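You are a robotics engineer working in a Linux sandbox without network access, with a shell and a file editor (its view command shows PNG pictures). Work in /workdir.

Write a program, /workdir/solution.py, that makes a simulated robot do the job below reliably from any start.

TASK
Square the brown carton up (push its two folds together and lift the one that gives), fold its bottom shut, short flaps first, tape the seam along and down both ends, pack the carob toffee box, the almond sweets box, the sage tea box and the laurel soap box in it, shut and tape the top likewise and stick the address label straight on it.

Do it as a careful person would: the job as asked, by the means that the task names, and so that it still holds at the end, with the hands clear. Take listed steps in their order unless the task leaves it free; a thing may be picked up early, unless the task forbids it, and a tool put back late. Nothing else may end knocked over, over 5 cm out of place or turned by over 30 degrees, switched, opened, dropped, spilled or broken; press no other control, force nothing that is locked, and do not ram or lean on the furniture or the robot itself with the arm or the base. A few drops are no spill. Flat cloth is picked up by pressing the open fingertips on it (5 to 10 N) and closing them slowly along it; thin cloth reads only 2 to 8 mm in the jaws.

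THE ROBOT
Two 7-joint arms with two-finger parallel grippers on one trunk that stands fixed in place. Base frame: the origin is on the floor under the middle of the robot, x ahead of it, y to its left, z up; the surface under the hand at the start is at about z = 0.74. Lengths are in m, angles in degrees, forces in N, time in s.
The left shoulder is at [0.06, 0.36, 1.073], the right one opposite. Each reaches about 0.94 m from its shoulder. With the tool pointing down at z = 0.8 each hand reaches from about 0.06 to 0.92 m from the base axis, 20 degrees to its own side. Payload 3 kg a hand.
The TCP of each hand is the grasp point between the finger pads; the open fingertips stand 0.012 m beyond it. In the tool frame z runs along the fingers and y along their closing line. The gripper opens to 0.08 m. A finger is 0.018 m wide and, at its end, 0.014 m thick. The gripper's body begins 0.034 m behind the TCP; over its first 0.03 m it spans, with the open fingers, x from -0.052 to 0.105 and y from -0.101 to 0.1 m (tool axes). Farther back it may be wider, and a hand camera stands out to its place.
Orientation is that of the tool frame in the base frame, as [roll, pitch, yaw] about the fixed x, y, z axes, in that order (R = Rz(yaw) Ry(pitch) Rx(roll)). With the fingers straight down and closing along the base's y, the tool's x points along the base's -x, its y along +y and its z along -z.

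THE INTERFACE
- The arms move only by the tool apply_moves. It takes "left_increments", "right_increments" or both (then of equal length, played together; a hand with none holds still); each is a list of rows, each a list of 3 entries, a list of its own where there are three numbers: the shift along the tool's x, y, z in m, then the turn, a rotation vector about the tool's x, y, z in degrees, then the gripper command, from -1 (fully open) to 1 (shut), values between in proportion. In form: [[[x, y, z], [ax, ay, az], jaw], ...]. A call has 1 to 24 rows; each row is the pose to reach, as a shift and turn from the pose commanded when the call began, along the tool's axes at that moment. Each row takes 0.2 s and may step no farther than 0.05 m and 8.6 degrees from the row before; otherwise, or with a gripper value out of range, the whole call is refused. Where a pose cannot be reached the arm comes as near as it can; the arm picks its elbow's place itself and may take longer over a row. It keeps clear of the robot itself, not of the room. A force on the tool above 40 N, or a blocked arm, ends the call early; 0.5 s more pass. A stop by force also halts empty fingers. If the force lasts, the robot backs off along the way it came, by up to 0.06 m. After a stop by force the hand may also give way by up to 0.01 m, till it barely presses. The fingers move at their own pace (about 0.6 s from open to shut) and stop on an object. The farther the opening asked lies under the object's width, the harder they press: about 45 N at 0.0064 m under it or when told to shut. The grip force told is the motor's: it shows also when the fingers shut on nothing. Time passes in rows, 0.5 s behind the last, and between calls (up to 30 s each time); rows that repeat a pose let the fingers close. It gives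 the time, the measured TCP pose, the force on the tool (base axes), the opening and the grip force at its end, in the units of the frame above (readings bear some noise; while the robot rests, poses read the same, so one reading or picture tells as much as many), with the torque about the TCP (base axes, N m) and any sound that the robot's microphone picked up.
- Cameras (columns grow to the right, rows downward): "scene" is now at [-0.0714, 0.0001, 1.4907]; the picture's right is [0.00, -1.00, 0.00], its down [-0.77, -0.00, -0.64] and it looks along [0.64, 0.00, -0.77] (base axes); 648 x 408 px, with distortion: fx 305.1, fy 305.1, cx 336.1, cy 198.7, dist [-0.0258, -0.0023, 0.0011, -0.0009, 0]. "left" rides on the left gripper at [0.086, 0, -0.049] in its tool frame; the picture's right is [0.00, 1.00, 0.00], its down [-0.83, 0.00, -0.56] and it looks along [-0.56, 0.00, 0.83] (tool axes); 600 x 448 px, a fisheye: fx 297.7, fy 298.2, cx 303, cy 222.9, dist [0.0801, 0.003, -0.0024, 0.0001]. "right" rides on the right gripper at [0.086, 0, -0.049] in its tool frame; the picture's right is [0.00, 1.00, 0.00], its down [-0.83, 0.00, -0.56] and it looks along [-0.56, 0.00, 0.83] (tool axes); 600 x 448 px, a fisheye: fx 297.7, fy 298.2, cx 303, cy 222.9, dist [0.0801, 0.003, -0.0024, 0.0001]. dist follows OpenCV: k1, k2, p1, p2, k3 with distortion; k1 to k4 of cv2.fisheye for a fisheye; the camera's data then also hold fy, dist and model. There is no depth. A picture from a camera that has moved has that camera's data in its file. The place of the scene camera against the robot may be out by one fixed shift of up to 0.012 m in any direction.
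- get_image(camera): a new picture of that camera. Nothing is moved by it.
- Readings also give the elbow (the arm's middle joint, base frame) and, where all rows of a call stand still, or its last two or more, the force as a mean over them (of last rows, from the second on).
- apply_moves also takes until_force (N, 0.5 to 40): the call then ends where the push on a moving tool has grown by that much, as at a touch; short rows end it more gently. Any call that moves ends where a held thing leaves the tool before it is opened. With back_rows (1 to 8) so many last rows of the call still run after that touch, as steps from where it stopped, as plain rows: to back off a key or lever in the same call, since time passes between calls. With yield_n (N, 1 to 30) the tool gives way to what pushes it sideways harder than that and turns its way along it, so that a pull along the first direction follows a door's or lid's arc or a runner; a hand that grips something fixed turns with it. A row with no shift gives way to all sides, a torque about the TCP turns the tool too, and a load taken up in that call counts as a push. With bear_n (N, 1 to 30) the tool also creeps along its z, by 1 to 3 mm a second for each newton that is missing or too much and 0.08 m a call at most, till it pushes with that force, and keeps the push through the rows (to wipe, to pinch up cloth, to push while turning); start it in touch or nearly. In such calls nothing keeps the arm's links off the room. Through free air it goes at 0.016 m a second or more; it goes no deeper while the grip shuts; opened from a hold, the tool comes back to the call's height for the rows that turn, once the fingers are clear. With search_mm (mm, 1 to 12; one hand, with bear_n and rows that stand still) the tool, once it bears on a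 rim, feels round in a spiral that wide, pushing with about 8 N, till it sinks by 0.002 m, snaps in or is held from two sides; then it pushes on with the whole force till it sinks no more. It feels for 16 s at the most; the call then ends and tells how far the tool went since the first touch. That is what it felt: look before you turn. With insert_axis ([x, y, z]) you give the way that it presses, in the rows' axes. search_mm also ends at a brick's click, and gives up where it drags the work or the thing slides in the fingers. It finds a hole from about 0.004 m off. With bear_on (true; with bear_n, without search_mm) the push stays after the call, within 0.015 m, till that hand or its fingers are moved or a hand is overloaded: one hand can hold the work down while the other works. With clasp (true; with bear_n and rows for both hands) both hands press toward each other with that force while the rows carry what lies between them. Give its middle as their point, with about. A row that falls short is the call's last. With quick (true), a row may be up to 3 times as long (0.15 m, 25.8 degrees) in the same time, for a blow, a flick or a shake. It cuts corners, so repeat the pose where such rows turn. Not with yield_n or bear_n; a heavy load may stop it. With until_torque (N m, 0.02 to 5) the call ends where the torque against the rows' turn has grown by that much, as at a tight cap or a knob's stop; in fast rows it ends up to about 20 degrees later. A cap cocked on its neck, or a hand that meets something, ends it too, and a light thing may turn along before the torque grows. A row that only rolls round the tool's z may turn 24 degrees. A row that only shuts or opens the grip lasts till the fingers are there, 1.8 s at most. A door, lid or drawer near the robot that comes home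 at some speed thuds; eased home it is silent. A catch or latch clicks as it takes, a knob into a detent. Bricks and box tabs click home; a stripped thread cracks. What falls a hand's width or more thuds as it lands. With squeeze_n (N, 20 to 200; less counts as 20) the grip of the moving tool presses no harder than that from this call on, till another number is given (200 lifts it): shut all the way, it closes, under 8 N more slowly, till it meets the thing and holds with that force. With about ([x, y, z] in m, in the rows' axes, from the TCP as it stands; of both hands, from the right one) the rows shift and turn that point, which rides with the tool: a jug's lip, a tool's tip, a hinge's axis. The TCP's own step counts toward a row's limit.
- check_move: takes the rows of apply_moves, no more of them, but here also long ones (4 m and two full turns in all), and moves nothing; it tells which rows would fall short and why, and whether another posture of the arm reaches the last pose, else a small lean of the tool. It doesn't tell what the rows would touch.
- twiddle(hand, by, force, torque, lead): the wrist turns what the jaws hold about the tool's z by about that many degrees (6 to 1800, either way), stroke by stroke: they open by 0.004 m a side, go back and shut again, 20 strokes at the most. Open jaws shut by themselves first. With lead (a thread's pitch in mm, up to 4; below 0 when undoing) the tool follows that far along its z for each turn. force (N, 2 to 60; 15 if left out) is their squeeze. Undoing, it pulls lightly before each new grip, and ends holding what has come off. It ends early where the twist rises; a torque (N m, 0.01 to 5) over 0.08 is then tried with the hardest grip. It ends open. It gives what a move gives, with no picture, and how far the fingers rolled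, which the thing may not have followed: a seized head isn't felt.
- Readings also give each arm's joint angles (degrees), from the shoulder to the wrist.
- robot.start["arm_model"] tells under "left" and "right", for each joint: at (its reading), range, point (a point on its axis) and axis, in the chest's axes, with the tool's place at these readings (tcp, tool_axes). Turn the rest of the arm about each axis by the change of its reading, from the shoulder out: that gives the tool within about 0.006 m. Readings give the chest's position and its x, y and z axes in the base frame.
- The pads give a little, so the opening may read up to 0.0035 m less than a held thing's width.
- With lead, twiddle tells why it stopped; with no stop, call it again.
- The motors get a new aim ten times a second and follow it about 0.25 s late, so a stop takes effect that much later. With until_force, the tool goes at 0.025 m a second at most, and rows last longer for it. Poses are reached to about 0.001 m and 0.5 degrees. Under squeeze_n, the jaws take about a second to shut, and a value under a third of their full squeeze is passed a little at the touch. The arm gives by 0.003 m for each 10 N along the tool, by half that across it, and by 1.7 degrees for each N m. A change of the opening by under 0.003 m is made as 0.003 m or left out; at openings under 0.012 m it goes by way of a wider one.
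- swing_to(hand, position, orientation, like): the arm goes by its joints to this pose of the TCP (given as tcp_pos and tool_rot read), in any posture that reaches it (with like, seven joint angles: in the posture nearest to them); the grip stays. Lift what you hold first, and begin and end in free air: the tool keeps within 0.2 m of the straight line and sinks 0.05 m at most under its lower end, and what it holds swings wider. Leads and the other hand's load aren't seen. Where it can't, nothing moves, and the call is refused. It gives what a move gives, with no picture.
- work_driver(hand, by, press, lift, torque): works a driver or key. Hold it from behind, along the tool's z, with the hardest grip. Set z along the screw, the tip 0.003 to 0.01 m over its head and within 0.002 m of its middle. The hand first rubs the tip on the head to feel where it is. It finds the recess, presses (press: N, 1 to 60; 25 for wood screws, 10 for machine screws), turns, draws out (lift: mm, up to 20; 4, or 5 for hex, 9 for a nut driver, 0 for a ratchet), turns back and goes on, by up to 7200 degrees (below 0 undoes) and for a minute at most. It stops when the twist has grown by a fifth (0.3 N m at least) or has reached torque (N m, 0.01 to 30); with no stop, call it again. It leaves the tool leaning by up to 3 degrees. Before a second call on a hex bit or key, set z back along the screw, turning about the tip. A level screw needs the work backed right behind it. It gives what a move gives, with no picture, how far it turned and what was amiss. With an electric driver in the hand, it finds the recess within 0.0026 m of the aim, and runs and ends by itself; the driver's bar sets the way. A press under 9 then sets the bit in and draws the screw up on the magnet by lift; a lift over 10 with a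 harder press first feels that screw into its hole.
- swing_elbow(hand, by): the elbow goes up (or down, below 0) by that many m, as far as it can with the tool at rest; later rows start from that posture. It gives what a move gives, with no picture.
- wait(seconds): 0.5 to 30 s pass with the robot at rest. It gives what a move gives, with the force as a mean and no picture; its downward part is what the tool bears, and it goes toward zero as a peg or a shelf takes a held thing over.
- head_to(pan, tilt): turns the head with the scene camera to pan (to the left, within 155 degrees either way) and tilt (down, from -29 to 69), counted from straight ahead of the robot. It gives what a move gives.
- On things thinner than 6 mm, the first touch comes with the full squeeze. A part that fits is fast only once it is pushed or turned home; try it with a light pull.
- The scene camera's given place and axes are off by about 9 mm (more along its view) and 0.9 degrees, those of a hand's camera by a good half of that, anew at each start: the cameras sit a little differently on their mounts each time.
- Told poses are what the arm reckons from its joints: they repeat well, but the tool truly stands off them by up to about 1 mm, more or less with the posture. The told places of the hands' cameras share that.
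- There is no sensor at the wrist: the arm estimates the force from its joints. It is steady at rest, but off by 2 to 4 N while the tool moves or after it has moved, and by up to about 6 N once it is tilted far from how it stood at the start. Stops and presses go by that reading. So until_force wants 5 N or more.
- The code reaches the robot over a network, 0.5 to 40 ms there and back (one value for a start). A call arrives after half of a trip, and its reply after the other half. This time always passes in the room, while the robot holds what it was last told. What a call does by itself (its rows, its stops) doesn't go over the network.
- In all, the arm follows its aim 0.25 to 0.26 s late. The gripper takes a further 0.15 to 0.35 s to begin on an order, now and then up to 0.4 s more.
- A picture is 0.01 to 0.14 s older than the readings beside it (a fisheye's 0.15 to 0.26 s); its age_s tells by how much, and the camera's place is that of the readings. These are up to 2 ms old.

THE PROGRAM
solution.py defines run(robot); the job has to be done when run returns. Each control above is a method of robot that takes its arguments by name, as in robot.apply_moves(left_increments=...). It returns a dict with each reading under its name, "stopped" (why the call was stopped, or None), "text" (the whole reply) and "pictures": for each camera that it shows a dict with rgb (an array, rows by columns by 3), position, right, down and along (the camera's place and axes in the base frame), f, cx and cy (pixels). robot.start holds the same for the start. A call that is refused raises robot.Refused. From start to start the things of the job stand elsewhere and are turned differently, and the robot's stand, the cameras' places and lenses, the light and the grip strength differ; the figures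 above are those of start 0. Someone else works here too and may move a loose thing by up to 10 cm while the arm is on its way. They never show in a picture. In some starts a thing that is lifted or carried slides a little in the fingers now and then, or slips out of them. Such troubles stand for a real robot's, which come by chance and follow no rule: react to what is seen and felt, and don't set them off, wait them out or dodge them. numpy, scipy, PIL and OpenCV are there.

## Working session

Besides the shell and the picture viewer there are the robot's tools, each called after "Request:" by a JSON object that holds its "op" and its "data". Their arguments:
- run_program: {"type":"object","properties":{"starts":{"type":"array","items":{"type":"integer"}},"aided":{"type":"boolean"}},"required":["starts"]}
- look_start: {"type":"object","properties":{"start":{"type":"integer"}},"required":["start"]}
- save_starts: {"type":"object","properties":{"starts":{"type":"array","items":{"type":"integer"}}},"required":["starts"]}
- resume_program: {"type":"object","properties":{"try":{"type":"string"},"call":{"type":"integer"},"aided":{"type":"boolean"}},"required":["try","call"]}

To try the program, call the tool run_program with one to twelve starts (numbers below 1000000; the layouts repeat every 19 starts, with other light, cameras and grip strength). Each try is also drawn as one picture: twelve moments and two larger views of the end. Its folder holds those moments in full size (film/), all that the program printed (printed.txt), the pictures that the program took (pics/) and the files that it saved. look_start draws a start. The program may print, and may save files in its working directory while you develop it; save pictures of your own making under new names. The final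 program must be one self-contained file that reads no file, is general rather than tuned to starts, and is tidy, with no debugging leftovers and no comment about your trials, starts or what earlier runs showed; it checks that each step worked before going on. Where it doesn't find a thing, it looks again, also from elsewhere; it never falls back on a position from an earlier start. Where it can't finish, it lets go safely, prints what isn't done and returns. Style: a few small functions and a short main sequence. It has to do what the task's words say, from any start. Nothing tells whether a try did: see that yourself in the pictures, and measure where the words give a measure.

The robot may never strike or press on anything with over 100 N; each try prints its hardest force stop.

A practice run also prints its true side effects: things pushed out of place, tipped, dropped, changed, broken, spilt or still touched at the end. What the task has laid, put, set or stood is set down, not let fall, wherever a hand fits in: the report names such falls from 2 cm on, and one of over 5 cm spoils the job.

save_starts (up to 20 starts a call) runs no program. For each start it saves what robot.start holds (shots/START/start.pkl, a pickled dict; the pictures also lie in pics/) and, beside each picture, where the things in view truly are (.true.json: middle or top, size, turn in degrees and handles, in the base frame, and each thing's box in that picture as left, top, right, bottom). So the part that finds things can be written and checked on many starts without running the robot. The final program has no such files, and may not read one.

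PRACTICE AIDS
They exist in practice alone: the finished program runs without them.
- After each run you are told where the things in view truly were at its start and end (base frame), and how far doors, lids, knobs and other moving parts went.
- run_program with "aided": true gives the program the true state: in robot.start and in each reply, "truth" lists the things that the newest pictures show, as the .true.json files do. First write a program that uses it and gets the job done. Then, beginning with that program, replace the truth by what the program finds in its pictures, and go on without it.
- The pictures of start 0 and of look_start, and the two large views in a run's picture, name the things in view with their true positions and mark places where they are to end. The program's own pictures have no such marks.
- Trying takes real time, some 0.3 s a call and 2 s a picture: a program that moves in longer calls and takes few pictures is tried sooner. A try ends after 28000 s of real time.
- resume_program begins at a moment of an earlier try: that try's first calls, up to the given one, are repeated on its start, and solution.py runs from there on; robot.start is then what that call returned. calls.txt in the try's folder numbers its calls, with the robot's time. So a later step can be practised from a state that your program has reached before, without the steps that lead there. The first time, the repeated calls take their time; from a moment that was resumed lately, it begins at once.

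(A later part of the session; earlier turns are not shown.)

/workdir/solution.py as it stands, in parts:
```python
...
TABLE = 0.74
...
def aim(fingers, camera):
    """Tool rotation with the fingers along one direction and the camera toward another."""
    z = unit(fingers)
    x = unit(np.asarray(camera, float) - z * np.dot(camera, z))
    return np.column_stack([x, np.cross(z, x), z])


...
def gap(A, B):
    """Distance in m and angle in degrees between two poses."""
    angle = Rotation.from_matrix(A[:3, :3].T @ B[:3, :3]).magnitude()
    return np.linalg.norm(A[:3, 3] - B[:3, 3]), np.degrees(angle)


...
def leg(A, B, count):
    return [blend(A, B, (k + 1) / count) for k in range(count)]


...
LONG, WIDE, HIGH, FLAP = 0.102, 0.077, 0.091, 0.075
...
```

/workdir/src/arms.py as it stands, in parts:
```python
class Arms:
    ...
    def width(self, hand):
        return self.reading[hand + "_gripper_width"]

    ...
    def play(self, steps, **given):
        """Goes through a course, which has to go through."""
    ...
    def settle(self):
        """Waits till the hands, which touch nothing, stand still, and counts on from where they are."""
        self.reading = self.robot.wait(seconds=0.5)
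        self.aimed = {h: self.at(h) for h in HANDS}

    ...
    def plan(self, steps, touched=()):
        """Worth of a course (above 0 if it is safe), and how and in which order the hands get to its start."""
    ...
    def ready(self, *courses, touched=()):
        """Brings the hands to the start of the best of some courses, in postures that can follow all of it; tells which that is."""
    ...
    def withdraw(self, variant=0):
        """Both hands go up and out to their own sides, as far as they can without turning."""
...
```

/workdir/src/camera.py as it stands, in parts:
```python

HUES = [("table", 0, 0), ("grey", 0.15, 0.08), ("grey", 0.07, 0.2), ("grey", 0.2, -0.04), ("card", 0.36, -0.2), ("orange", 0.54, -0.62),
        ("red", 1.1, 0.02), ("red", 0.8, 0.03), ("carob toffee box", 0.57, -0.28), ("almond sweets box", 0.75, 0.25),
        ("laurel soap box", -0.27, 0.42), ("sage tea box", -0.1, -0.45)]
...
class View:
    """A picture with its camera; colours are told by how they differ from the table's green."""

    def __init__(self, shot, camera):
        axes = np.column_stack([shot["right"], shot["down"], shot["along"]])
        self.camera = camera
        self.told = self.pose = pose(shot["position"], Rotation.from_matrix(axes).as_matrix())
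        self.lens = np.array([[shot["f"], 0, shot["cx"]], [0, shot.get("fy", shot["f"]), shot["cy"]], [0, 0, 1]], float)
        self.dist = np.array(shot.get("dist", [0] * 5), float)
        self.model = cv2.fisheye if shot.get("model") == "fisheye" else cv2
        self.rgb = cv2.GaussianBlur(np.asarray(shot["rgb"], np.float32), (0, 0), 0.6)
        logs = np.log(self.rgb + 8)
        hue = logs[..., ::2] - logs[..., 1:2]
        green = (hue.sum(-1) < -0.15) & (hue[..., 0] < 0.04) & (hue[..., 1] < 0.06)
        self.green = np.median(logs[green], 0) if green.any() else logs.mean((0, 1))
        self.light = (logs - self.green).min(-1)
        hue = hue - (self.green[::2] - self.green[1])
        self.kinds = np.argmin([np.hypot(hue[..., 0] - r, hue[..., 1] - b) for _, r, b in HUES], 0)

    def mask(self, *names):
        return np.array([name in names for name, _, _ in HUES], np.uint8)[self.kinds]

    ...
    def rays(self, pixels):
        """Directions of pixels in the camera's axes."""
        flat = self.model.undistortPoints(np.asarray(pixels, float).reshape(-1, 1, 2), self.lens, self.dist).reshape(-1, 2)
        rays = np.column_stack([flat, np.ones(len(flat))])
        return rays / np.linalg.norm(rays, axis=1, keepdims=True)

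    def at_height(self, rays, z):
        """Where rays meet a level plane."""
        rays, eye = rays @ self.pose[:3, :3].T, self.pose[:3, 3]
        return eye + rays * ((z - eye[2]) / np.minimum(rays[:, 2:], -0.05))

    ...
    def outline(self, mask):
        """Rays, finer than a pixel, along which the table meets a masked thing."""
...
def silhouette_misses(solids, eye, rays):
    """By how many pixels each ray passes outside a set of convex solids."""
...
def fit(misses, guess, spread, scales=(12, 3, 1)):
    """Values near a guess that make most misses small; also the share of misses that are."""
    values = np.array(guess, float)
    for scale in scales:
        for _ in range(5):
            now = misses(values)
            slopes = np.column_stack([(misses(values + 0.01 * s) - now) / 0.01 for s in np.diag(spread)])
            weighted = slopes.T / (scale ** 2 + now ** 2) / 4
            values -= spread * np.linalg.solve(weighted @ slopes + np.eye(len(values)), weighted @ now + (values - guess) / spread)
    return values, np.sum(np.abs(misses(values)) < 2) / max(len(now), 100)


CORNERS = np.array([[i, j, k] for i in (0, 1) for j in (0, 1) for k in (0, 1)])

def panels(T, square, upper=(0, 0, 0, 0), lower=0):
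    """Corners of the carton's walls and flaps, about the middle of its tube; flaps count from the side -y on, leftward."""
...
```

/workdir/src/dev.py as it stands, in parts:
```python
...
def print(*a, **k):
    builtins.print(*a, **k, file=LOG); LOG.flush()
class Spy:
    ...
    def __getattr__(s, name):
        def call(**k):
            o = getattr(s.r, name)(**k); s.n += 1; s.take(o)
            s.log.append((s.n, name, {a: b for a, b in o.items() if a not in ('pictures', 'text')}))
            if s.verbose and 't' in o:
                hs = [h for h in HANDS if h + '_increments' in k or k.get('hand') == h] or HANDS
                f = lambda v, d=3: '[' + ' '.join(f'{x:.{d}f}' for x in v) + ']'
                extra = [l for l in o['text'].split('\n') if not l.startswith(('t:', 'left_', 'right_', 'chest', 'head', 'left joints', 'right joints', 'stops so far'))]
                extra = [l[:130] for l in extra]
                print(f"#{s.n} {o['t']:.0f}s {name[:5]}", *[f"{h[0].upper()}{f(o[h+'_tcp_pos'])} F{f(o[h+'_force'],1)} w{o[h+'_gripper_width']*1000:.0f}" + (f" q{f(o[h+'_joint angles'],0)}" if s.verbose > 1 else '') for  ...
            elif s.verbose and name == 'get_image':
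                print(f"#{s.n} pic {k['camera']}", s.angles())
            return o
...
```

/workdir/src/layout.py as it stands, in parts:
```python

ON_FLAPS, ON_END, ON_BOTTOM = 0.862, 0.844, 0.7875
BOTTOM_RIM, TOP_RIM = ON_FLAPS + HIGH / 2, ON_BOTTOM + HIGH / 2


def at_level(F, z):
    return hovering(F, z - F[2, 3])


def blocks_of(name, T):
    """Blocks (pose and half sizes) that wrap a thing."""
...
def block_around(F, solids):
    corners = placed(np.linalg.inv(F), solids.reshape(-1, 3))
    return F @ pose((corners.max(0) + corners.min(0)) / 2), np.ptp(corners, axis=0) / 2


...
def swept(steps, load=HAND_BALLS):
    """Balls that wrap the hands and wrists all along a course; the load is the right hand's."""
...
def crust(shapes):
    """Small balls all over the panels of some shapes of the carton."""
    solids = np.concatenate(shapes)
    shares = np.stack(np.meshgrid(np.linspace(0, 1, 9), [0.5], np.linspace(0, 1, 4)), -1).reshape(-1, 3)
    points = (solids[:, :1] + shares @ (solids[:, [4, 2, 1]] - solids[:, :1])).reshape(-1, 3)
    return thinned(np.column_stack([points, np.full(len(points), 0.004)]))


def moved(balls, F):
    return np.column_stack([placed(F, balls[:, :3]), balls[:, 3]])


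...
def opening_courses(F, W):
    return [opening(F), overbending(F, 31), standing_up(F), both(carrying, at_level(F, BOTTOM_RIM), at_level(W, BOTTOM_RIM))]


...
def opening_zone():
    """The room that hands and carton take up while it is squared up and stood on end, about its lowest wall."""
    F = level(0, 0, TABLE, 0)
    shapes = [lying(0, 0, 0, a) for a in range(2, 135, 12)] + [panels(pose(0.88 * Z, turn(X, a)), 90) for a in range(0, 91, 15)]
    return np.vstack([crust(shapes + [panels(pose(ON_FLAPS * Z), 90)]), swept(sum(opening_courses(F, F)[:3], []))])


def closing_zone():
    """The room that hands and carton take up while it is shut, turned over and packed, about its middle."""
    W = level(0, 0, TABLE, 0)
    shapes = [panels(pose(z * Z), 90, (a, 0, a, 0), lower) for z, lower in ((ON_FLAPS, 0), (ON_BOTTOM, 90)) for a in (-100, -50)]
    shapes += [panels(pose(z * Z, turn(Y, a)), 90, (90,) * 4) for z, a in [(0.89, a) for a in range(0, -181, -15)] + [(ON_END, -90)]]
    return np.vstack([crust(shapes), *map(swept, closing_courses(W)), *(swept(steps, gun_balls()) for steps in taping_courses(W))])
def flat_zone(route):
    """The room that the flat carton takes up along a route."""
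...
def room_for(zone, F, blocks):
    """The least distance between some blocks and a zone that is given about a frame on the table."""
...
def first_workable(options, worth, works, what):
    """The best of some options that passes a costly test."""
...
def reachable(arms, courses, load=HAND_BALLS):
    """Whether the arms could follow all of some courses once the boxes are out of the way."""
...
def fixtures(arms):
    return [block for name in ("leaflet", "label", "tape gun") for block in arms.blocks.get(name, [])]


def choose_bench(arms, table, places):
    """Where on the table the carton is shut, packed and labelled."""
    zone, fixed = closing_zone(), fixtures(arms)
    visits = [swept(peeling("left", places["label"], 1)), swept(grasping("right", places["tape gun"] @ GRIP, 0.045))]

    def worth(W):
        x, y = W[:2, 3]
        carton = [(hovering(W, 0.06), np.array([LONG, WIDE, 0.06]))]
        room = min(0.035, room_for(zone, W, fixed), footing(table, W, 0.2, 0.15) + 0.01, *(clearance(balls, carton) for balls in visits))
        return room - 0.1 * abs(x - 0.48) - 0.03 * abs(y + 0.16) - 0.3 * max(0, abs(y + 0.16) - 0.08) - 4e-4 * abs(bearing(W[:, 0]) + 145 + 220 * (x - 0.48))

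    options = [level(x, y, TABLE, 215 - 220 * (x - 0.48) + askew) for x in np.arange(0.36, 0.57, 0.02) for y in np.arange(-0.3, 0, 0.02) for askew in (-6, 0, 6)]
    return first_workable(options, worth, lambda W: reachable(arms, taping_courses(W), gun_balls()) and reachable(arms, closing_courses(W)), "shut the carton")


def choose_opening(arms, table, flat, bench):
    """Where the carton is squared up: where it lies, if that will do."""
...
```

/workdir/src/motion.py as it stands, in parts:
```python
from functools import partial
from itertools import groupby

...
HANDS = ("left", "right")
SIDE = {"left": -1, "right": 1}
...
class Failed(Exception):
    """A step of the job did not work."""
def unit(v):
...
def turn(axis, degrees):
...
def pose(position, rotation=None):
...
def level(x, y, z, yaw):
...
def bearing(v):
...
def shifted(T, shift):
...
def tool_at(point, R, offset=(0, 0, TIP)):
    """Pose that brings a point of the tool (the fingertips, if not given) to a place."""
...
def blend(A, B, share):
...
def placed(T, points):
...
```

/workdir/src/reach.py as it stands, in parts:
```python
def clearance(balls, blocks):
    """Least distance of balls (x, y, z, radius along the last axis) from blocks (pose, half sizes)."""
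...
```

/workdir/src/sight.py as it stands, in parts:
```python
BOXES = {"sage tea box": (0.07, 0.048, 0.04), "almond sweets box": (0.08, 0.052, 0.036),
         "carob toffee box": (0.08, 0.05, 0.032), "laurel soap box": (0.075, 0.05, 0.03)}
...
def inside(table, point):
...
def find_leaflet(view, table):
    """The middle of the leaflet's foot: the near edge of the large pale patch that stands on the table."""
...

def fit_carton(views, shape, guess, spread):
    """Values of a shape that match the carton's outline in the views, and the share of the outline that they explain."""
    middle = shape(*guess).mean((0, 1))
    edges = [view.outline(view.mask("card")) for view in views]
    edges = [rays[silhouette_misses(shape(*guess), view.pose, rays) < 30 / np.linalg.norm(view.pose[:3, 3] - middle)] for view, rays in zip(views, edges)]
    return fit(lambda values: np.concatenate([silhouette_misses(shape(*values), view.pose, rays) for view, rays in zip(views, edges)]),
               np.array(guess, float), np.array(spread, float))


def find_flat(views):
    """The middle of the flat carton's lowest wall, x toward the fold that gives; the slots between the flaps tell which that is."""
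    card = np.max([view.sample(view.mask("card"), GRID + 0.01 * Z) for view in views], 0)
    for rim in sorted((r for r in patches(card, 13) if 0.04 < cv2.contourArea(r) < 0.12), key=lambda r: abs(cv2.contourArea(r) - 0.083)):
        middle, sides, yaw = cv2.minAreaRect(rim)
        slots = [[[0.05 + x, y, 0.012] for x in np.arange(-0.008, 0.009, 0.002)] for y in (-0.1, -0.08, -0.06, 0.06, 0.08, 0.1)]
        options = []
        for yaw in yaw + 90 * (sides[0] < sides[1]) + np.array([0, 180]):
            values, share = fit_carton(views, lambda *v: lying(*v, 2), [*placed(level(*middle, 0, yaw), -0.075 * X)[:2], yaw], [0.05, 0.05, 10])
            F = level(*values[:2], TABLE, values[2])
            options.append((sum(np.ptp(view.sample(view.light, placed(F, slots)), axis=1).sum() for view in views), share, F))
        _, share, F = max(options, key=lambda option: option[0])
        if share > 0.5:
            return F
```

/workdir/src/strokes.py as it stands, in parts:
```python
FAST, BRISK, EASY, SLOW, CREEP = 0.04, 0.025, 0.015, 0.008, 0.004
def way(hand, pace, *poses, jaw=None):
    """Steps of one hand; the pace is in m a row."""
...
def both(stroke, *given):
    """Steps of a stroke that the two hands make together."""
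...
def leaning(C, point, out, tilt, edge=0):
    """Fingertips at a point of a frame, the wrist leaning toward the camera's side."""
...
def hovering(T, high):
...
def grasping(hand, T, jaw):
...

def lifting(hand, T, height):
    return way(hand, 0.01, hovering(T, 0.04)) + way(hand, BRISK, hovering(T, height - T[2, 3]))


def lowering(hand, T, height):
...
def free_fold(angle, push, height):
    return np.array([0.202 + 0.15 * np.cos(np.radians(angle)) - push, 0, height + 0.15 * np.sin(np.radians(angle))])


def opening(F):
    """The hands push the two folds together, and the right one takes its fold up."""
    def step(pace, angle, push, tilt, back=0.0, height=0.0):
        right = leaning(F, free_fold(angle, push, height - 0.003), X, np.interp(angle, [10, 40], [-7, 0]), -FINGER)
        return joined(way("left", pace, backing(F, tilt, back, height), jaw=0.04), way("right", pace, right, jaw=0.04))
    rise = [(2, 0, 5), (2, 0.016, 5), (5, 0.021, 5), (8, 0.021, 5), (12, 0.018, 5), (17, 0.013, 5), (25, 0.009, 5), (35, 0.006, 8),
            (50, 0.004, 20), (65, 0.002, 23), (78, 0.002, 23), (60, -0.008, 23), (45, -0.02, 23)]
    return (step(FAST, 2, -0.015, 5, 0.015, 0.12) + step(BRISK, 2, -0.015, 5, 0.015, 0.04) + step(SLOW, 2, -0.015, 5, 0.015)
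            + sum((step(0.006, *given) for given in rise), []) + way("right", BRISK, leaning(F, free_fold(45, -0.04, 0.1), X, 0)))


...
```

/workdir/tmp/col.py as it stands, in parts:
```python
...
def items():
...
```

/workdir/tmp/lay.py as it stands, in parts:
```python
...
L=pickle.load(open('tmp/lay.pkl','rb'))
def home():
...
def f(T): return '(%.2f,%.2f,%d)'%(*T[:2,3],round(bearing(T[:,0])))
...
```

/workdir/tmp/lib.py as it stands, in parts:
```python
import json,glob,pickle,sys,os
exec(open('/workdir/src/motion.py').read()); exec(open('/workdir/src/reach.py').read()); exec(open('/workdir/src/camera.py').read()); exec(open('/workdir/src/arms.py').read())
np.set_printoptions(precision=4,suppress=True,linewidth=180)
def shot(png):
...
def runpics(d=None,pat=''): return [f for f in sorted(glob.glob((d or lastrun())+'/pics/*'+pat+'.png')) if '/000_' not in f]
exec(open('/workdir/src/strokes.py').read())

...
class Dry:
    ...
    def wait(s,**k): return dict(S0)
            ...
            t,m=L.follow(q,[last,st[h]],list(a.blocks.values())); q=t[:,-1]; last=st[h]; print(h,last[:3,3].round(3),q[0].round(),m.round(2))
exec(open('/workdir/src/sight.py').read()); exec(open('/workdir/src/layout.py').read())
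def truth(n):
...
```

```bash
cd /workdir && python3 - <<'EOF'
s=open('src/strokes.py').read()
s=s.replace("right = leaning(F, free_fold(angle, push, height - 0.003), X, np.interp(angle, [10, 40], [-7, 0]), -FINGER)","right = leaning(F, free_fold(angle, push, height - 0.003), -X, np.interp(angle, [10, 40], [7, 0]), FINGER)")
s=s.replace("leaning(F, free_fold(45, -0.04, 0.1), X, 0)","leaning(F, free_fold(45, -0.04, 0.1), -X, 0)")
s=s.replace('''def lifting(''','''def box_grips(B):
    return [B @ pose(0.001 * Z, aim(-Z, sign * X)) for sign in (1, -1)]


def lifting(''')
open('src/strokes.py','w').write(s)
EOF
cat >> src/layout.py <<'EOF'


def drags(F, G):
    return [both(dragging, F, G, askew) for askew in (0, 25, -25)]


def choose_route(arms, table, flat, goal):
    """The poses through which the flat carton is dragged to a goal."""
    fixed = fixtures(arms)

    def through(*stops):
        return [flat] + [F for A, B in zip(stops, stops[1:]) for F in leg(A, B, 1 + int(gap(A, B)[1] / 65))]

    def worth(route):
        room = np.minimum(clearance(flat_zone(route), fixed), 0.02)
        borne = min(0.1, *(inside(table, placed(F, 0.075 * X)) for F in route[1:]))
        return room[2:].min() + room.mean() + borne - sum(0.004 + 0.03 * gap(A, B)[0] for A, B in zip(route, route[1:]))

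    def works(route):
        return all(any(reachable(arms, [steps]) for steps in drags(F, G)) for F, G in zip(route, route[1:]))

    aside = [(x, y, 0) for x in np.arange(-0.12, 0.13, 0.03) for y in np.arange(-0.12, 0.13, 0.03)]
    vias = [shifted(blend(flat, goal, share), shift) for share in (0, 0.33, 0.67, 1) for shift in aside]
    return first_workable([through(flat, goal)] + [through(flat, via, goal) for via in vias], worth, works, "drag the carton")


def needed_room(route, bench):
    """Balls over the part of the table that has to be free of boxes."""
    slide = [panels(at_level(F, ON_FLAPS), 90) for F in leg(route[-1], bench, 5)]
    strokes = [swept(steps) for F, G in zip(route, route[1:]) for steps in drags(F, G)]
    balls = np.vstack([moved(opening_zone(), at_level(route[-1], 0)), moved(closing_zone(), at_level(bench, 0)), crust(slide), *strokes, *flat_zone(route)[1:]])
    return balls[balls[:, 2] - balls[:, 3] < TABLE + 0.06]


def parking_spots(arms, table, name, needed, bench):
    """Free places for a box, with room for the fingers around it, the handiest first."""
    others = [block for other, blocks in arms.blocks.items() if other != name for block in blocks]
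    spots = [level(x, y, TABLE + BOXES[name][2], 0) for x in np.arange(0.2, 0.8, 0.02) for y in np.arange(-0.1, 0.6, 0.02)]
    spots = [B for B in spots if inside(table, B[:2, 3]) > 0.06 and clearance(needed, blocks_of(name, B)) > 0.03]
    spots = [B for B in spots if clearance(moved(np.array([[0, 0, 0, 0.07], [0, 0.08, 0.07, 0.05], [0, -0.08, 0.07, 0.05]]), B), others) > 0.01]
    return sorted(spots, key=lambda B: gap(B, bench)[0] + 3 * max(0, 0.37 - np.hypot(*(B[:2, 3] - arms.links["left"].points[1, :2]))))
EOF
cat > tmp/lay2.py <<'EOF'
exec(open('tmp/lay.py').read().split("if __name__")[0])
oz=opening_zone()
for n in map(int,sys.argv[1:]):
    l=L[n]; a=home(); th=l['things']; a.blocks={k:blocks_of(k,T) for k,T in th.items()}; t0=time.time(); print(n,end=' ')
    W,O=pickle.load(open(f'tmp/WO{n}.pkl','rb'))
    try:
        O=choose_opening(a,l['table'],l['flat'],W); print('O',f(O),int(1000*room_for(oz,O,fixtures(a))),end=' ')
        pickle.dump((W,O),open(f'tmp/WO{n}.pkl','wb'))
        R=[O] if O is l['flat'] else choose_route(a,l['table'],l['flat'],O); c=clearance(flat_zone(R),fixtures(a)); print('R',len(R)-1,int(c[0]*1000),int(c.min()*1000),end=' ')
        need=needed_room(R,W)
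        for b in BOXES:
            c=clearance(need,a.blocks[b]); oth=[x for k,v in a.blocks.items() if k!=b for x in v]
            g=max(clearance(swept(grasping('left',G,.078)),oth) for G in box_grips(th[b]))
            print('|',b[:2],'P' if c<.015 else '-',int(g*1000),end=' ')
            if c<.015:
                S=parking_spots(a,l['table'],b,need,W); print('%.2f,%.2f'%tuple(S[0][:2,3]) if S else 'NONE',end=' ')
                if S: a.blocks[b]=blocks_of(b,S[0])
    except Failed as e: print(e,end=' ')
    print('%.0fs'%(time.time()-t0),flush=True)
EOF
(OMP_NUM_THREADS=1 python3 tmp/lay2.py 0 1 2 3 4 5 6 7 8 9 > tmp/s1.txt &  OMP_NUM_THREADS=1 python3 tmp/lay2.py 10 11 12 13 14 15 16 17 18 > tmp/s2.txt; wait); cat tmp/s1.txt tmp/s2.txt
```

```text
0 [1]O (0.42,-0.18,-90) 30 [1]R 1 80 57 | sa P 43 0.52,0.08 | al - 36 | ca P 40 0.62,0.20 | la - 24 11s
1 [1]O (0.44,-0.14,-90) 24 [1]R 2 9 9 | sa P -6 0.56,0.12 | al P 35 0.68,0.16 | ca P 97 0.48,0.22 | la P 152 0.60,0.26 13s
2 [8]O (0.38,-0.08,-70) 5 [1]R 2 54 24 | sa P -6 0.72,0.10 | al P 15 0.68,0.22 | ca P 107 0.50,0.28 | la - 31 29s
3 [8]O (0.38,-0.08,-70) 5 [1]R 2 52 24 | sa P -6 0.72,0.12 | al P 74 0.58,0.28 | ca P 157 0.70,0.24 | la - 30 29s
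4 [25]O (0.38,-0.02,-80) -4 [1]R 2 53 11 | sa P 13 0.72,0.14 | al P 55 0.44,0.30 | ca P 68 0.68,0.26 | la P 4 0.56,0.34 64s
5 [5]O (0.38,-0.04,-80) 18 [1]R 1 18 18 | sa P 27 0.76,0.08 | al - 54 | ca P 87 0.74,0.20 | la P 5 0.62,0.28 21s
6 [1]O (0.50,-0.16,-90) 25 [1]R 1 32 32 | sa P 16 0.66,0.14 | al - 39 | ca P 22 0.42,0.24 | la P 40 0.78,0.18 10s
7 [1]O (0.42,-0.08,-90) 26 [1]R 2 91 40 | sa - 13 | al P 41 0.44,0.28 | ca P 59 0.80,0.16 | la P 26 0.66,0.28 12s
8 [1]O (0.40,-0.06,-80) 26 [1]R 2 61 23 | sa - 59 | al P 27 0.50,0.20 | ca P 39 0.62,0.26 | la P -16 0.76,0.26 11s
9 [40]there is no room to square the carton up 49s
10 [2]O (0.42,-0.04,-90) 16 [1]R 2 87 46 | sa P 34 0.80,0.12 | al P 65 0.60,0.26 | ca P 11 0.48,0.32 | la P 16 0.76,0.24 16s
11 [4]O (0.38,-0.02,-80) 24 [1]R 2 56 53 | sa P 43 0.52,0.22 | al P 39 0.76,0.12 | ca P 54 0.64,0.24 | la P 19 0.42,0.30 21s
12 [1]O (0.46,-0.14,-90) 25 [1]R 1 4 4 | sa - 45 | al P 64 0.36,0.12 | ca P 28 0.46,0.22 | la - 23 10s
13 [1]O (0.42,-0.08,-80) 25 [1]R 1 61 61 | sa P 6 0.78,0.12 | al P 14 0.78,0.24 | ca P 151 0.46,0.34 | la - -12 11s
14 [11]O (0.36,-0.08,-80) 6 [1]R 1 64 31 | sa P 35 0.74,-0.08 | al P 39 0.44,0.28 | ca P 95 0.74,0.08 | la P -16 0.60,0.28 41s
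15 [1]O (0.38,-0.14,-80) 23 [1]R 1 53 35 | sa - 45 | al P 35 0.76,-0.02 | ca P 26 0.60,0.14 | la P 42 0.74,0.10 11s
16 [1]O (0.42,-0.18,-90) 12 [1]R 3 3 3 | sa - 13 | al - -9 | ca - 12 | la P 16 0.80,-0.02 13s
17 [9]O (0.36,-0.12,-70) 12 [1]R 1 33 20 | sa P 3 0.74,0.00 | al P 35 0.52,0.16 | ca P 84 0.66,0.14 | la P 15 0.38,0.16 39s
18 [1]O (0.46,-0.16,-100) 24 [1]R 2 -5 -5 | sa P 30 0.42,0.16 | al P 28 0.58,0.18 | ca P 72 0.48,0.26 | la P 27 0.66,0.28 13s
```

```bash
cd /workdir && cat > tmp/t.py <<'EOF'
exec(open('tmp/lay.py').read().split("if __name__")[0])
for n,b in ((1,'sa'),(2,'sa'),(3,'sa'),(8,'la'),(13,'la'),(14,'la'),(16,'al'),(17,'sa'),(4,'la'),(5,'la'),(13,'sa')):
    th=L[n]['things']; B={k:blocks_of(k,T) for k,T in th.items()}; name=[k for k in BOXES if k[:2]==b][0]
    oth=[x for k,v in B.items() if k!=name for x in v]
    def c(off,pitch,roll,bl=oth): return int(1000*max(clearance(swept(grasping('left',th[name]@pose([off,0,.001],turn(X,roll)@turn(Y,pitch)@aim(-Z,s*X)),.078)),bl) for s in (1,-1)))
    print(n,b,(np.linalg.inv(th[name])@th['label']@[.026,0,0,1])[:2].round(3),'plain',c(0,0,0),'feeder',c(0,0,0,B['label'][:1]),'lab',c(0,0,0,B['label'][1:]),'off',max(c(o,0,0) for o in (.022,-.022)),'off+pitch',max(c(o,p,0) for o in (.022,-.022) for p in (25,-25)),'roll',[max(c(0,0,s*r) for s in (1,-1)) for r in (8,15)])
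F0=level(0,0,TABLE,0)
Z1={nm:swept(s) for nm,s in zip(('op','ob','su'),opening_courses(F0,F0))}
Z1['crust']=opening_zone()[opening_zone()[:,3]<.005]
for n in (2,4,9,11,17):
    th=L[n]['things']; B={k:blocks_of(k,T) for k,T in th.items()}; F=L[n]['flat']
    for O in (level(.42,F[1,3]+d,TABLE,-90) for d in (0,.04,.08)):
        print(n,f(O),*['%s:%d/%d'%(k,1000*room_for(z,O,B['label']),1000*room_for(z,O,B['tape gun'])) for k,z in Z1.items()])
EOF
OMP_NUM_THREADS=1 python3 tmp/t.py
```

```text
1 sa [0.036 0.141] plain -6 feeder -1 lab -6 off -6 off+pitch 1 roll [2, 10]
2 sa [-0.068 -0.109] plain -6 feeder -5 lab -6 off -5 off+pitch 3 roll [3, 7]
3 sa [0.02  0.136] plain -6 feeder -5 lab -6 off -6 off+pitch -10 roll [-1, 0]
8 la [-0.085  0.101] plain -16 feeder -4 lab -16 off -5 off+pitch 16 roll [-7, 1]
13 la [ 0.075 -0.13 ] plain -12 feeder 7 lab -12 off 0 off+pitch 14 roll [-1, 8]
14 la [0.054 0.141] plain -16 feeder -6 lab -16 off -5 off+pitch 8 roll [-7, 2]
16 al [0.049 0.137] plain -9 feeder -9 lab -6 off -5 off+pitch 11 roll [1, 8]
17 sa [0.047 0.169] plain 3 feeder 23 lab 3 off 10 off+pitch 17 roll [16, 25]
4 la [ 0.116 -0.091] plain 4 feeder 26 lab 4 off 19 off+pitch 12 roll [11, 18]
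5 la [-0.102 -0.128] plain 5 feeder 5 lab 10 off 23 off+pitch 19 roll [13, 15]
13 sa [-0.065  0.163] plain 6 feeder 6 lab 16 off 16 off+pitch 18 roll [5, 4]
2 (0.42,-0.17,-90) op:25/-42 ob:-12/13 su:-9/50 crust:13/56
2 (0.42,-0.13,-90) op:-5/-33 ob:-24/16 su:-24/83 crust:-9/96
2 (0.42,-0.09,-90) op:-24/-2 ob:-24/38 su:-30/119 crust:-29/135
4 (0.42,-0.12,-90) op:25/-43 ob:-12/13 su:-9/49 crust:13/55
4 (0.42,-0.08,-90) op:-5/-34 ob:-24/15 su:-24/82 crust:-9/95
4 (0.42,-0.04,-90) op:-24/-2 ob:-24/36 su:-30/117 crust:-29/135
9 (0.42,-0.11,-90) op:113/-29 ob:83/24 su:64/10 crust:87/-24
9 (0.42,-0.07,-90) op:89/-21 ob:51/33 su:41/25 crust:53/2
9 (0.42,-0.03,-90) op:55/-15 ob:26/32 su:14/58 crust:24/39
11 (0.42,-0.21,-90) op:34/-36 ob:17/14 su:-3/1 crust:4/-3
11 (0.42,-0.17,-90) op:18/-44 ob:11/14 su:-9/25 crust:0/36
11 (0.42,-0.13,-90) op:12/-43 ob:6/13 su:-14/58 crust:-3/76
17 (0.42,-0.28,-90) op:16/-18 ob:-10/31 su:-21/57 crust:3/40
17 (0.42,-0.24,-90) op:-8/-15 ob:-23/54 su:-24/89 crust:-22/79
17 (0.42,-0.20,-90) op:-25/-9 ob:-23/60 su:-25/116 crust:-23/118
```

```bash
cd /workdir && cat exp/e7.py exp/e8.py exp/e2.py exp/open.py | head -120
```

```text
def groove(A,u,th,w=.04,tilt=15,push=0,press=0):
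    t=np.radians(th); k=np.radians(tilt)
    off=.002+.002*np.sin(t) if th<90 else .004/np.tan(t/2)
    reach=w/np.cos(k) if th<90-tilt else w*np.sin(t+k)/np.sin(t)
    inner=A+u*(.2+.15*np.cos(t)+off-reach-push)+Z*(.008+.15*np.sin(t)-press)
    R=aim(-Z*np.cos(k)-u*np.sin(k),np.cross(u,Z))
    side=-np.sign(R[:,1]@u)
    return tool_at(inner,R,(0,side*w/2,TIP))
def stop(A,u,tilt,back=0):
    k=np.radians(tilt); R=aim(-Z*np.cos(k)+u*np.sin(k),-u)
    return tool_at(A-u*(.002+back)+Z*(.002+.018*np.sin(k)),R,(-.009,0,TIP))
def main(r):
    a=Arms(r); r.verbose=1
    c=np.array([.405,-.125,TABLE]); u=-Y; A=c-u*.1
    a.opening.update(left=.04,right=.04)
    L=stop(A,u,0,.015); R=groove(A,u,2,push=-.015,press=-.002)
    a.move(left=shifted(L,Z*.1),right=shifted(R,Z*.1))
    a.move(left=L,right=R,step=.01)
    a.move(left=stop(A,u,0),right=groove(A,u,2,press=-.002),step=.005)
    for th,push,press,tl,back in ((2,.008,-.002,0,0),(2,.016,-.002,0,0),(5,.022,-.002,0,0),(8,.022,-.001,0,0),(12,.018,0,0,0),(17,.013,0,0,0),(25,.009,0,0,0),(35,.006,0,8,0),(50,.005,0,20,0),(65,.004,0,23,0),(78,.004,.002,23,0),(85,.004,.005,23,.004),(92,.003,.006,23,.016),(98,.002,.006,23,.04)):
        s=a.move(left=stop(A,u,tl,back),right=groove(A,u,th,push=push,press=press),step=.006); print(th)
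        if s: return
    a.move(left=shifted(a.aimed['left'],-u*.1+Z*.15))
    for th in (110,122,134,144,153,140,125,110,100,90):
        s=a.move(right=groove(A,u,th,press=.005),step=.008); print(th)
        if s: return
    a.move(right=shifted(a.aimed['right'],Z*.03+u*.01),step=.005); r.show('wall','carton')
    a.move(right=shifted(a.aimed['right'],Z*.1+u*.1))
    a.picture('scene')
def main(r):
    a=Arms(r); r.verbose=1
    c=np.array([.407,-.122,TABLE]); u=-Y; A=c-u*.1
    a.opening.update(left=.04,right=.04)
    for dwell in (0,20,0):
        for th in (134,):
            a.move(right=[groove(A,u,t,press=.004) for t in ((85,100,115,125,132) if r.n>3 else (132,))],step=.008)
        if dwell: a.rest(dwell)
        a.move(right=[groove(A,u,t,press=.003) for t in (120,105,90,78)],step=.008)
        a.move(right=shifted(a.aimed['right'],Z*.006+u*.02),step=.005); a.rest(1); r.show('wall')
        a.move(right=groove(A,u,76,press=.006),step=.005)
    a.move(right=shifted(a.aimed['right'],Z*.1+u*.1))
    a.picture('scene')
def main(r):
    a=Arms(r); a.opening.update(left=.04,right=.02)
    for k in range(7):
        a.move(right=shifted(a.aimed['right'],-Y*.015+Z*.006),step=.005)
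    a.move(left=shifted(a.aimed['left'],Y*.03+Z*.03),right=shifted(a.aimed['right'],Z*.06))
    r.show('wall')
    a.rest(15)
    a.picture('scene')
def groove(A,u,th,w=.04,tilt=15,push=0,press=0):
    t=np.radians(th); k=np.radians(tilt)
    off=.002+.002*np.sin(t) if th<90 else .004/np.tan(t/2)
    reach=w/np.cos(k) if th<90-tilt else w*np.sin(t+k)/np.sin(t)
    inner=A+u*(.2+.15*np.cos(t)+off-reach-push)+Z*(.008+.15*np.sin(t)-press)
    R=aim(-Z*np.cos(k)-u*np.sin(k),np.cross(u,Z))
    side=-np.sign(R[:,1]@u)
    return tool_at(inner,R,(0,side*w/2,TIP))
def stop(A,u,tilt,back=0):
    k=np.radians(tilt); R=aim(-Z*np.cos(k)+u*np.sin(k),-u)
    return tool_at(A-u*(.002+back)+Z*(.002+.018*np.sin(k)),R,(-.009,0,TIP))
```

```bash
cd /workdir && python3 - <<'EOF'
s=open('src/strokes.py').read()
s=s.replace("0.202 + 0.15","0.102 + 0.15")
s=s.replace('''def lifting(''','''def nudging(hand, B, shift, yaw):
    """Fingertips press on a box and slide it."""
    held = tool_at(B[:3, 3] - 0.002 * Z, aim(-Z, turn(Z, yaw)[:, 0]))
    return (way(hand, FAST, hovering(held, 0.09), jaw=0.012) + way(hand, EASY, hovering(held, 0.02)) + way(hand, CREEP, held)
            + way(hand, SLOW, shifted(held, shift)) + way(hand, EASY, shifted(held, shift + 0.09 * Z)))


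def lifting(''')
open('src/strokes.py','w').write(s)
s=open('src/camera.py').read()
s+='''

def standing(z, lower, x, y, yaw, square, *upper):
    """The carton's panels while its middle is at a height and its lower flaps are at an angle."""
    return panels(level(x, y, z, yaw), square, upper, lower)


def on_end(x, y, yaw):
    return panels(level(x, y, ON_END, yaw) @ pose([0, 0, 0], turn(Y, -90)), 90, (90,) * 4)
'''
s=s.replace("CORNERS = np","ON_FLAPS, ON_END, ON_BOTTOM = 0.862, 0.844, 0.7875\nBOTTOM_RIM, TOP_RIM = ON_FLAPS + HIGH / 2, ON_BOTTOM + HIGH / 2\nCORNERS = np")
open('src/camera.py','w').write(s)
s=open('src/layout.py').read()
s=s.replace("ON_FLAPS, ON_END, ON_BOTTOM = 0.862, 0.844, 0.7875\nBOTTOM_RIM, TOP_RIM = ON_FLAPS + HIGH / 2, ON_BOTTOM + HIGH / 2\n\n\n","")
s+='''

def grip_room(others, B):
    """How much room the hand has to take a box from above."""
    return max(float(clearance(swept(grasping("left", G, 0.078)), others)) for G in box_grips(B))


def choose_nudge(arms, table, name, B):
    """The shift that frees a box that stands too near something, and the turns of the hand that fit in there."""
    others = blocks_without(arms, name)
    body = crust([placed(pose([0, 0, 0]), (CORNERS[:, [0, 2, 1]] - [0.5, 0.5, 1]) * BOXES[name])[None]])

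    def worth(shift):
        passing = min(float(clearance(moved(body, shifted(B, share * shift)), others)) for share in (0.3, 0.6, 1))
        return min(0.02, grip_room(others, shifted(B, shift))) + min(0.01, passing) + min(0.06, inside(table, B[:3, 3] + shift)) - 0.05 * np.linalg.norm(shift)

    shift = max((r * turn(Z, a)[:, 0] for r in (0.03, 0.05, 0.08) for a in range(0, 360, 20)), key=worth)
    return shift, sorted(range(0, 360, 20), key=lambda yaw: -clearance(swept(nudging("left", B, shift, yaw)), others))[:4]
'''
s=s.replace('''    others = [block for other, blocks in arms.blocks.items() if other != name for block in blocks]
''','''    others = blocks_without(arms, name)
''')
s=s.replace('''def choose_bench(''','''def blocks_without(arms, name):
    return [block for other, blocks in arms.blocks.items() if other != name for block in blocks]


def choose_bench(''')
s=s.replace("crust([placed(pose([0, 0, 0]), (CORNERS[:, [0, 2, 1]] - [0.5, 0.5, 1]) * BOXES[name])[None]])","crust([[(CORNERS[:, [0, 2, 1]] - [0.5, 0.5, 1]) * BOXES[name]]])")
open('src/layout.py','w').write(s)
EOF
(OMP_NUM_THREADS=1 python3 tmp/lay2.py 0 1 2 3 4 5 6 7 8 9 > tmp/s1.txt &  OMP_NUM_THREADS=1 python3 tmp/lay2.py 10 11 12 13 14 15 16 17 18 > tmp/s2.txt; wait); cat tmp/s1.txt tmp/s2.txt
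```

```text
0 [1]O (0.44,-0.22,-90) 26 [1]R 1 80 78 | sa P 43 0.80,0.08 | al - 36 | ca P 40 0.62,0.20 | la - 24 9s
1 [1]O (0.46,-0.22,-90) 27 [1]R 2 9 9 | sa P -6 0.56,0.06 | al - 40 | ca P 79 0.62,0.16 | la P 152 0.76,0.16 12s
2 [2]O (0.38,-0.14,-70) 33 [1]R 1 54 42 | sa P -6 0.72,0.10 | al P 15 0.68,0.22 | ca P 107 0.50,0.28 | la - 31 13s
3 [2]O (0.38,-0.14,-70) 33 [1]R 1 52 42 | sa P -6 0.72,0.12 | al P 74 0.36,0.18 | ca P 101 0.58,0.28 | la - 18 14s
4 [1]O (0.38,-0.10,-70) 35 [1]R 1 53 49 | sa P 13 0.72,0.14 | al P 55 0.44,0.30 | ca - 68 | la - 4 10s
5 [1]O (0.40,-0.12,-80) 35 [1]R 1 18 18 | sa P 27 0.76,0.08 | al - 54 | ca P 87 0.74,0.20 | la P 5 0.62,0.28 10s
6 [1]O (0.50,-0.24,-90) 40 [1]R 1 32 32 | sa P 16 0.42,0.14 | al - 54 | ca P 22 0.66,0.14 | la P 40 0.60,0.02 10s
7 [1]O (0.42,-0.16,-90) 39 [1]R 2 91 55 | sa - 13 | al - 41 | ca P 39 0.80,0.16 | la P 26 0.66,0.28 11s
8 [1]O (0.42,-0.16,-80) 25 [1]R 1 61 41 | sa - 59 | al - 27 | ca P 39 0.54,0.26 | la P -16 0.68,0.26 10s
9 [1]O (0.38,-0.04,-80) 23 [1]R 2 0 0 | sa - 30 | al P 24 0.74,0.14 | ca P 51 0.46,0.38 | la - -10 11s
10 [1]O (0.42,-0.12,-90) 23 [1]R 2 87 27 | sa P 34 0.80,0.12 | al P 65 0.42,0.24 | ca P 11 0.32,0.14 | la - 16 11s
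11 [1]O (0.38,-0.12,-80) 27 [1]R 2 56 33 | sa P 43 0.52,0.20 | al P 39 0.76,0.12 | ca P 54 0.64,0.24 | la - 19 11s
12 [1]O (0.48,-0.20,-90) 27 [1]R 1 4 4 | sa - 45 | al - 64 | ca P 28 0.46,0.22 | la - 23 9s
13 [1]O (0.48,-0.16,-90) 27 [1]R 1 61 61 | sa P 6 0.78,0.12 | al - 14 | ca P 47 0.78,0.24 | la - -12 10s
14 [3]O (0.38,-0.24,-90) 20 [1]R 1 64 32 | sa P 35 0.74,-0.08 | al P 39 0.44,0.28 | ca P 95 0.32,0.16 | la - -16 15s
15 [1]O (0.40,-0.24,-80) 24 [1]R 1 53 40 | sa - 45 | al P 35 0.76,-0.02 | ca P 26 0.46,0.06 | la P 42 0.34,0.12 10s
16 [1]O (0.42,-0.12,-90) 36 [1]R 3 3 3 | sa - 13 | al - -9 | ca P 12 0.80,-0.02 | la P 16 0.76,0.12 12s
17 [36]O (0.42,-0.26,-70) 11 [1]R 1 33 21 | sa P 3 0.74,0.00 | al - 35 | ca P 84 0.52,0.16 | la - 17 132s
18 [1]O (0.48,-0.16,-90) 34 [1]R 2 -5 -5 | sa P 30 0.58,0.16 | al P 39 0.38,0.12 | ca P 72 0.46,0.22 | la P 19 0.64,0.26 12s
```

```bash
cd /workdir && python3 - <<'EOF'
s=open('src/layout.py').read()
s=s.replace("key=lambda B: gap(B, bench)[0] + 3 *","key=lambda B: gap(B, shifted(bench, 0.4 * Y))[0] + 3 *")
s=s.replace('''    return [block for name in ("leaflet", "label", "tape gun") for block in arms.blocks.get(name, [])]


def blocks_without(arms, name):
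    return [block for other, blocks in arms.blocks.items() if other != name for block in blocks]
''','''    return blocks_without(arms, "carton", *BOXES)


def blocks_without(arms, *names):
    return [block for name, blocks in arms.blocks.items() if name not in names for block in blocks]
''')
open('src/layout.py','w').write(s)
s=open('src/sight.py').read()
a=s.index('def fit_carton'); b=s.index('def find_flat')
s=s[:a]+'''def fit_carton(views, shape, guess, spread):
    """Values of a shape that match the carton's outline in the views, and the share of the outline that they explain."""
    def misses(values, edges):
        solids = shape(*values)
        return [silhouette_misses(solids, view.pose, rays) for view, rays in zip(views, edges)]

    around = [view.card[np.hypot(*(view.at_height(view.card, TABLE + 0.05)[:, :2] - guess[:2]).T) < 0.33] for view in views]
    gates = [30 / np.linalg.norm(view.pose[:3, 3] - [*guess[:2], TABLE]) for view in views]
    near = [rays[miss < gate] for rays, miss, gate in zip(around, misses(guess, around), gates)]
    values = fit(lambda values: np.concatenate(misses(values, near)), np.array(guess, float), np.array(spread, float))
    left = np.concatenate(misses(values, around))
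    return values, np.sum(np.abs(left) < 2) / max(len(left), 100)


'''+s[b:]
s=s.replace("options.append((sum(np.ptp","options.append((sum(np.ptp")
s+='''

FINDERS = {"label": find_label, "tape gun": find_gun, **{name: partial(find_box, name=name) for name in BOXES}}


def camera_mounts(views, places):
    """How the cameras really sit on their mounts, from the white patches that they see from many sides."""
    names = ["label", *BOXES]
    seen = [(view, k, FINDERS[name](view, slack=0.09)) for view in views for k, name in enumerate(names)]
    seen = [(view, k, unit(placed(np.linalg.inv(view.pose), T[:3, 3]))) for view, k, T in seen if T is not None]

    def mounts(values):
        return dict(zip(CAMERAS, map(nudge, values[:18].reshape(3, 6))))

    def misses(values):
        mount, points = mounts(values), np.column_stack([values[18:].reshape(-1, 2), [places[name][2, 3] for name in names]])
        return 1500 * np.concatenate([unit(placed(np.linalg.inv(view.told @ mount[view.camera]), points[k])) - ray for view, k, ray in seen])

    if min(sum(view.camera == camera for view, _, _ in seen) for camera in CAMERAS) < 3:
        raise Failed("the cameras see too little to be set against each other")
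    spread = np.r_[np.repeat([0.004, 0.008, 0.004, 0.008, 0.01, 0.012], 3), [0.05] * 10]
    return mounts(fit(misses, np.r_[np.zeros(18), np.ravel([places[name][:2, 3] for name in names])], spread, (30, 3, 1)))
'''
open('src/sight.py','w').write(s)
s=open('src/camera.py').read()
s=s.replace('''    """Values near a guess that make most misses small; also the share of misses that are."""''','''    """Values near a guess that make most misses small."""''')
s=s.replace("    return values, np.sum(np.abs(misses(values)) < 2) / max(len(now), 100)\n","    return values\n")
s=s.replace('''    def __init__(self, shot, camera):''','''    def __init__(self, shot, camera, mount=np.eye(4)):''')
s=s.replace('''        self.told = self.pose = pose(shot["position"], Rotation.from_matrix(axes).as_matrix())
''','''        self.told = pose(shot["position"], Rotation.from_matrix(axes).as_matrix())
        self.pose = self.told @ mount
''')
s=s.replace('''in HUES], 0)

    def mask''','''in HUES], 0)
        self.card = self.outline(self.mask("card"))

    def mask''')
s=s.replace("HUES = [",'CAMERAS = (*HANDS, "scene")\nHUES = [',1)
open('src/camera.py','w').write(s)
EOF
cat > src/scene.py <<'EOF'


HOME = both(lambda hand: way(hand, FAST, pose([0.48, -SIDE[hand] * 0.46, 1.16], aim(-Z, -X))))
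AHEAD = (-5, 52)


def close(A, B, distance=0.015, angle=6):
    return all(np.less(gap(A, B), (distance, angle)))


def alike(T, other):
    """Of a level pose and the same turned half round, the one that is more like another."""
    return T if T[:3, 0] @ other[:3, 0] > 0 else T @ level(0, 0, 0, 180)


class Scene:
    """What the cameras have shown of the table and the things on it."""

    def __init__(self, arms):
        self.arms, self.places, self.gaze = arms, {}, None
        self.mounts = {camera: np.eye(4) for camera in CAMERAS}
        self.table = self.bench = self.carton = self.shape = self.angles = None

    def view(self, camera, gaze=AHEAD):
        robot = self.arms.robot
        if camera == "scene" and gaze != self.gaze:
            robot.head_to(pan=gaze[0], tilt=gaze[1])
            robot.wait(seconds=0.5)
            self.gaze = gaze
        return View(robot.get_image(camera=camera)["pictures"][camera], camera, self.mounts[camera])

    def views_around(self):
        """Views of the table, each from somewhere else."""
        yield self.view("scene")
        self.arms.ready(HOME)
        for gaze in (AHEAD, (20, 50), (-30, 50), (-5, 65)):
            yield self.view("scene", gaze)
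        for hand, x, y in (("left", 0.42, 0.15), ("left", 0.62, 0.2), ("right", 0.45, -0.2), ("right", 0.45, -0.5)):
            steps = way(hand, FAST, pose([x, y, 1.1], aim(-Z, -X)))
            if self.arms.plan(steps)[0] > 0:
                self.arms.ready(steps)
                yield self.view(hand)

    def seek(self, name, finder, *views):
        for view in chain(views, self.views_around()):
            found = finder(view)
            if found is not None:
                return found
        raise Failed(f"the {name} is nowhere to be seen")

    def note(self, name, T):
        self.places[name] = alike(T, self.places.get(name, T)) if name in BOXES else T
        self.arms.blocks[name] = blocks_of(name, T)

    def find(self, name, *views):
        self.note(name, self.seek(name, FINDERS[name], *views))

    def survey(self):
        self.arms.ready(HOME)
        view = self.view("scene")
        self.table = self.seek("table", find_table, view)
        leaflet = find_leaflet(view, self.table)
        if leaflet is not None:
            self.note("leaflet", leaflet)
        for name in FINDERS:
            self.find(name, view)
        self.expect(self.seek("carton", lambda view: find_flat([view]), view), lying, 2)

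    def calibrate(self):
        """Each hand looks at the boxes from four sides."""
        middle, views = np.mean([self.places[name][:3, 3] for name in BOXES], 0), [self.view("scene")]
        for hand in HANDS:
            inward = bearing(self.arms.links[hand].points[1] - middle)
            for roll, height in ((45, 1.06), (-15, 0.94), (-75, 1.06), (-135, 0.94), (-45, 1.0)):
                steps = way(hand, FAST, pose([*middle[:2], height], aim(-Z, turn(Z, inward - SIDE[hand] * roll)[:, 0])))
                if self.arms.plan(steps)[0] > 0:
                    self.arms.ready(steps)
                    views.append(self.view(hand))
            self.arms.ready(HOME)
        self.mounts = camera_mounts(views, self.places)

    def expect(self, F, shape, *angles):
        """Takes note of where and how the carton is, or should now be."""
        self.carton, self.shape, self.angles = at_level(F, TABLE), shape, angles
        self.arms.blocks["carton"] = [block_around(F, shape(*F[:2, 3], bearing(F[:, 0]), *angles))]

    def look(self, *others):
        """Measures the carton with all cameras; it may have other angles than expected, or have been moved."""
        place, spread = np.r_[self.carton[:2, 3], bearing(self.carton[:, 0])], [0.03, 0.03, 8, 10, 15, 15, 15, 15][:3 + len(self.angles)]
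        for attempt in range(2):
            views = [self.view(camera) for camera in CAMERAS]
            values, share = max((fit_carton(views, self.shape, np.r_[place, angles], spread) for angles in (self.angles, *others)), key=lambda found: found[1])
            if share < 0.6:
                aside = [np.r_[place + [x, y, 0], angles] for x in (-0.07, 0, 0.07) for y in (-0.07, 0, 0.07) for angles in (self.angles, *others)]
                guess = max((fit_carton(views[2:], self.shape, guess, spread) for guess in aside), key=lambda found: found[1])[0]
                values, share = fit_carton(views, self.shape, guess, spread)
            if share >= 0.6:
                return self.expect(level(*values[:2], TABLE, values[2]), self.shape, *values[3:])
            self.arms.withdraw()
        raise Failed("the carton does not look as it should")

    def at_carton(self, courses):
        """Takes the hands to the start of a course on the carton and looks from there; gives the course for what was seen."""
        for _ in range(4):
            before, chosen = self.carton, self.arms.ready(*courses(), touched=["carton"])
            self.look()
            if close(before, self.carton):
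                return courses()[chosen]
        raise Failed("the carton does not stay in its place")

    def at_thing(self, name, courses):
        """The same for another thing, seen by the hand that goes to it."""
        for _ in range(4):
            before, chosen = self.places[name], self.arms.ready(*courses(), touched=[name])
            hand = next(h for h in HANDS if h in courses()[chosen][0])
            start = self.arms.aimed[hand]
            self.find(name, self.view(hand))
            if close(before, self.places[name], 0.02, 10) and close(start, self.arms.aimed[hand]):
                return hand, courses()[chosen]
        raise Failed(f"the {name} does not stay in its place")
EOF
sed -i 's/from itertools import groupby/from itertools import chain, groupby/' src/motion.py
cat > src/job.py <<'EOF'


CARRY = 0.97


def free_box(scene, name):
    """Slides a box away from whatever leaves the hand no room to take it."""
    arms = scene.arms
    for _ in range(3):
        if grip_room(blocks_without(arms, name), scene.places[name]) > 0.008:
            return
        shift, yaws = choose_nudge(arms, scene.table, name, scene.places[name])
        hand, steps = scene.at_thing(name, lambda: [nudging(h, scene.places[name], shift, yaw) for h in HANDS for yaw in yaws])
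        arms.play(steps)
        arms.settle()
        scene.find(name, scene.view(hand))


def take_box(scene, name, goals):
    """Picks a box up with a hand that can bring it to one of some tool poses, and tells which hand that is."""
    arms = scene.arms

    def course(hand, G):
        return grasping(hand, G, 0.078) + lifting(hand, G, CARRY)

    for _ in range(3):
        free_box(scene, name)
        ways = [(hand, k, goal) for hand in HANDS for k in (0, 1) for goal in goals]
        worths = [arms.plan(course(hand, box_grips(scene.places[name])[k]) + lowering(hand, goal, CARRY), [name, "carton"])[0] for hand, k, goal in ways]
        hand, k, goal = ways[np.argmax(worths)]
        hand, steps = scene.at_thing(name, lambda: [course(h, G) for h in ([hand] if max(worths) > 0 else HANDS) for G in box_grips(scene.places[name])[k * (max(worths) > 0):][:2 - (max(worths) > 0)]])
        arms.play(steps, squeeze_n=20)
        if abs(arms.width(hand) - BOXES[name][1]) < 0.006:
            del arms.blocks[name]
            return hand
    raise Failed(f"the {name} cannot be picked up")
EOF
```

```text
(no output)
```

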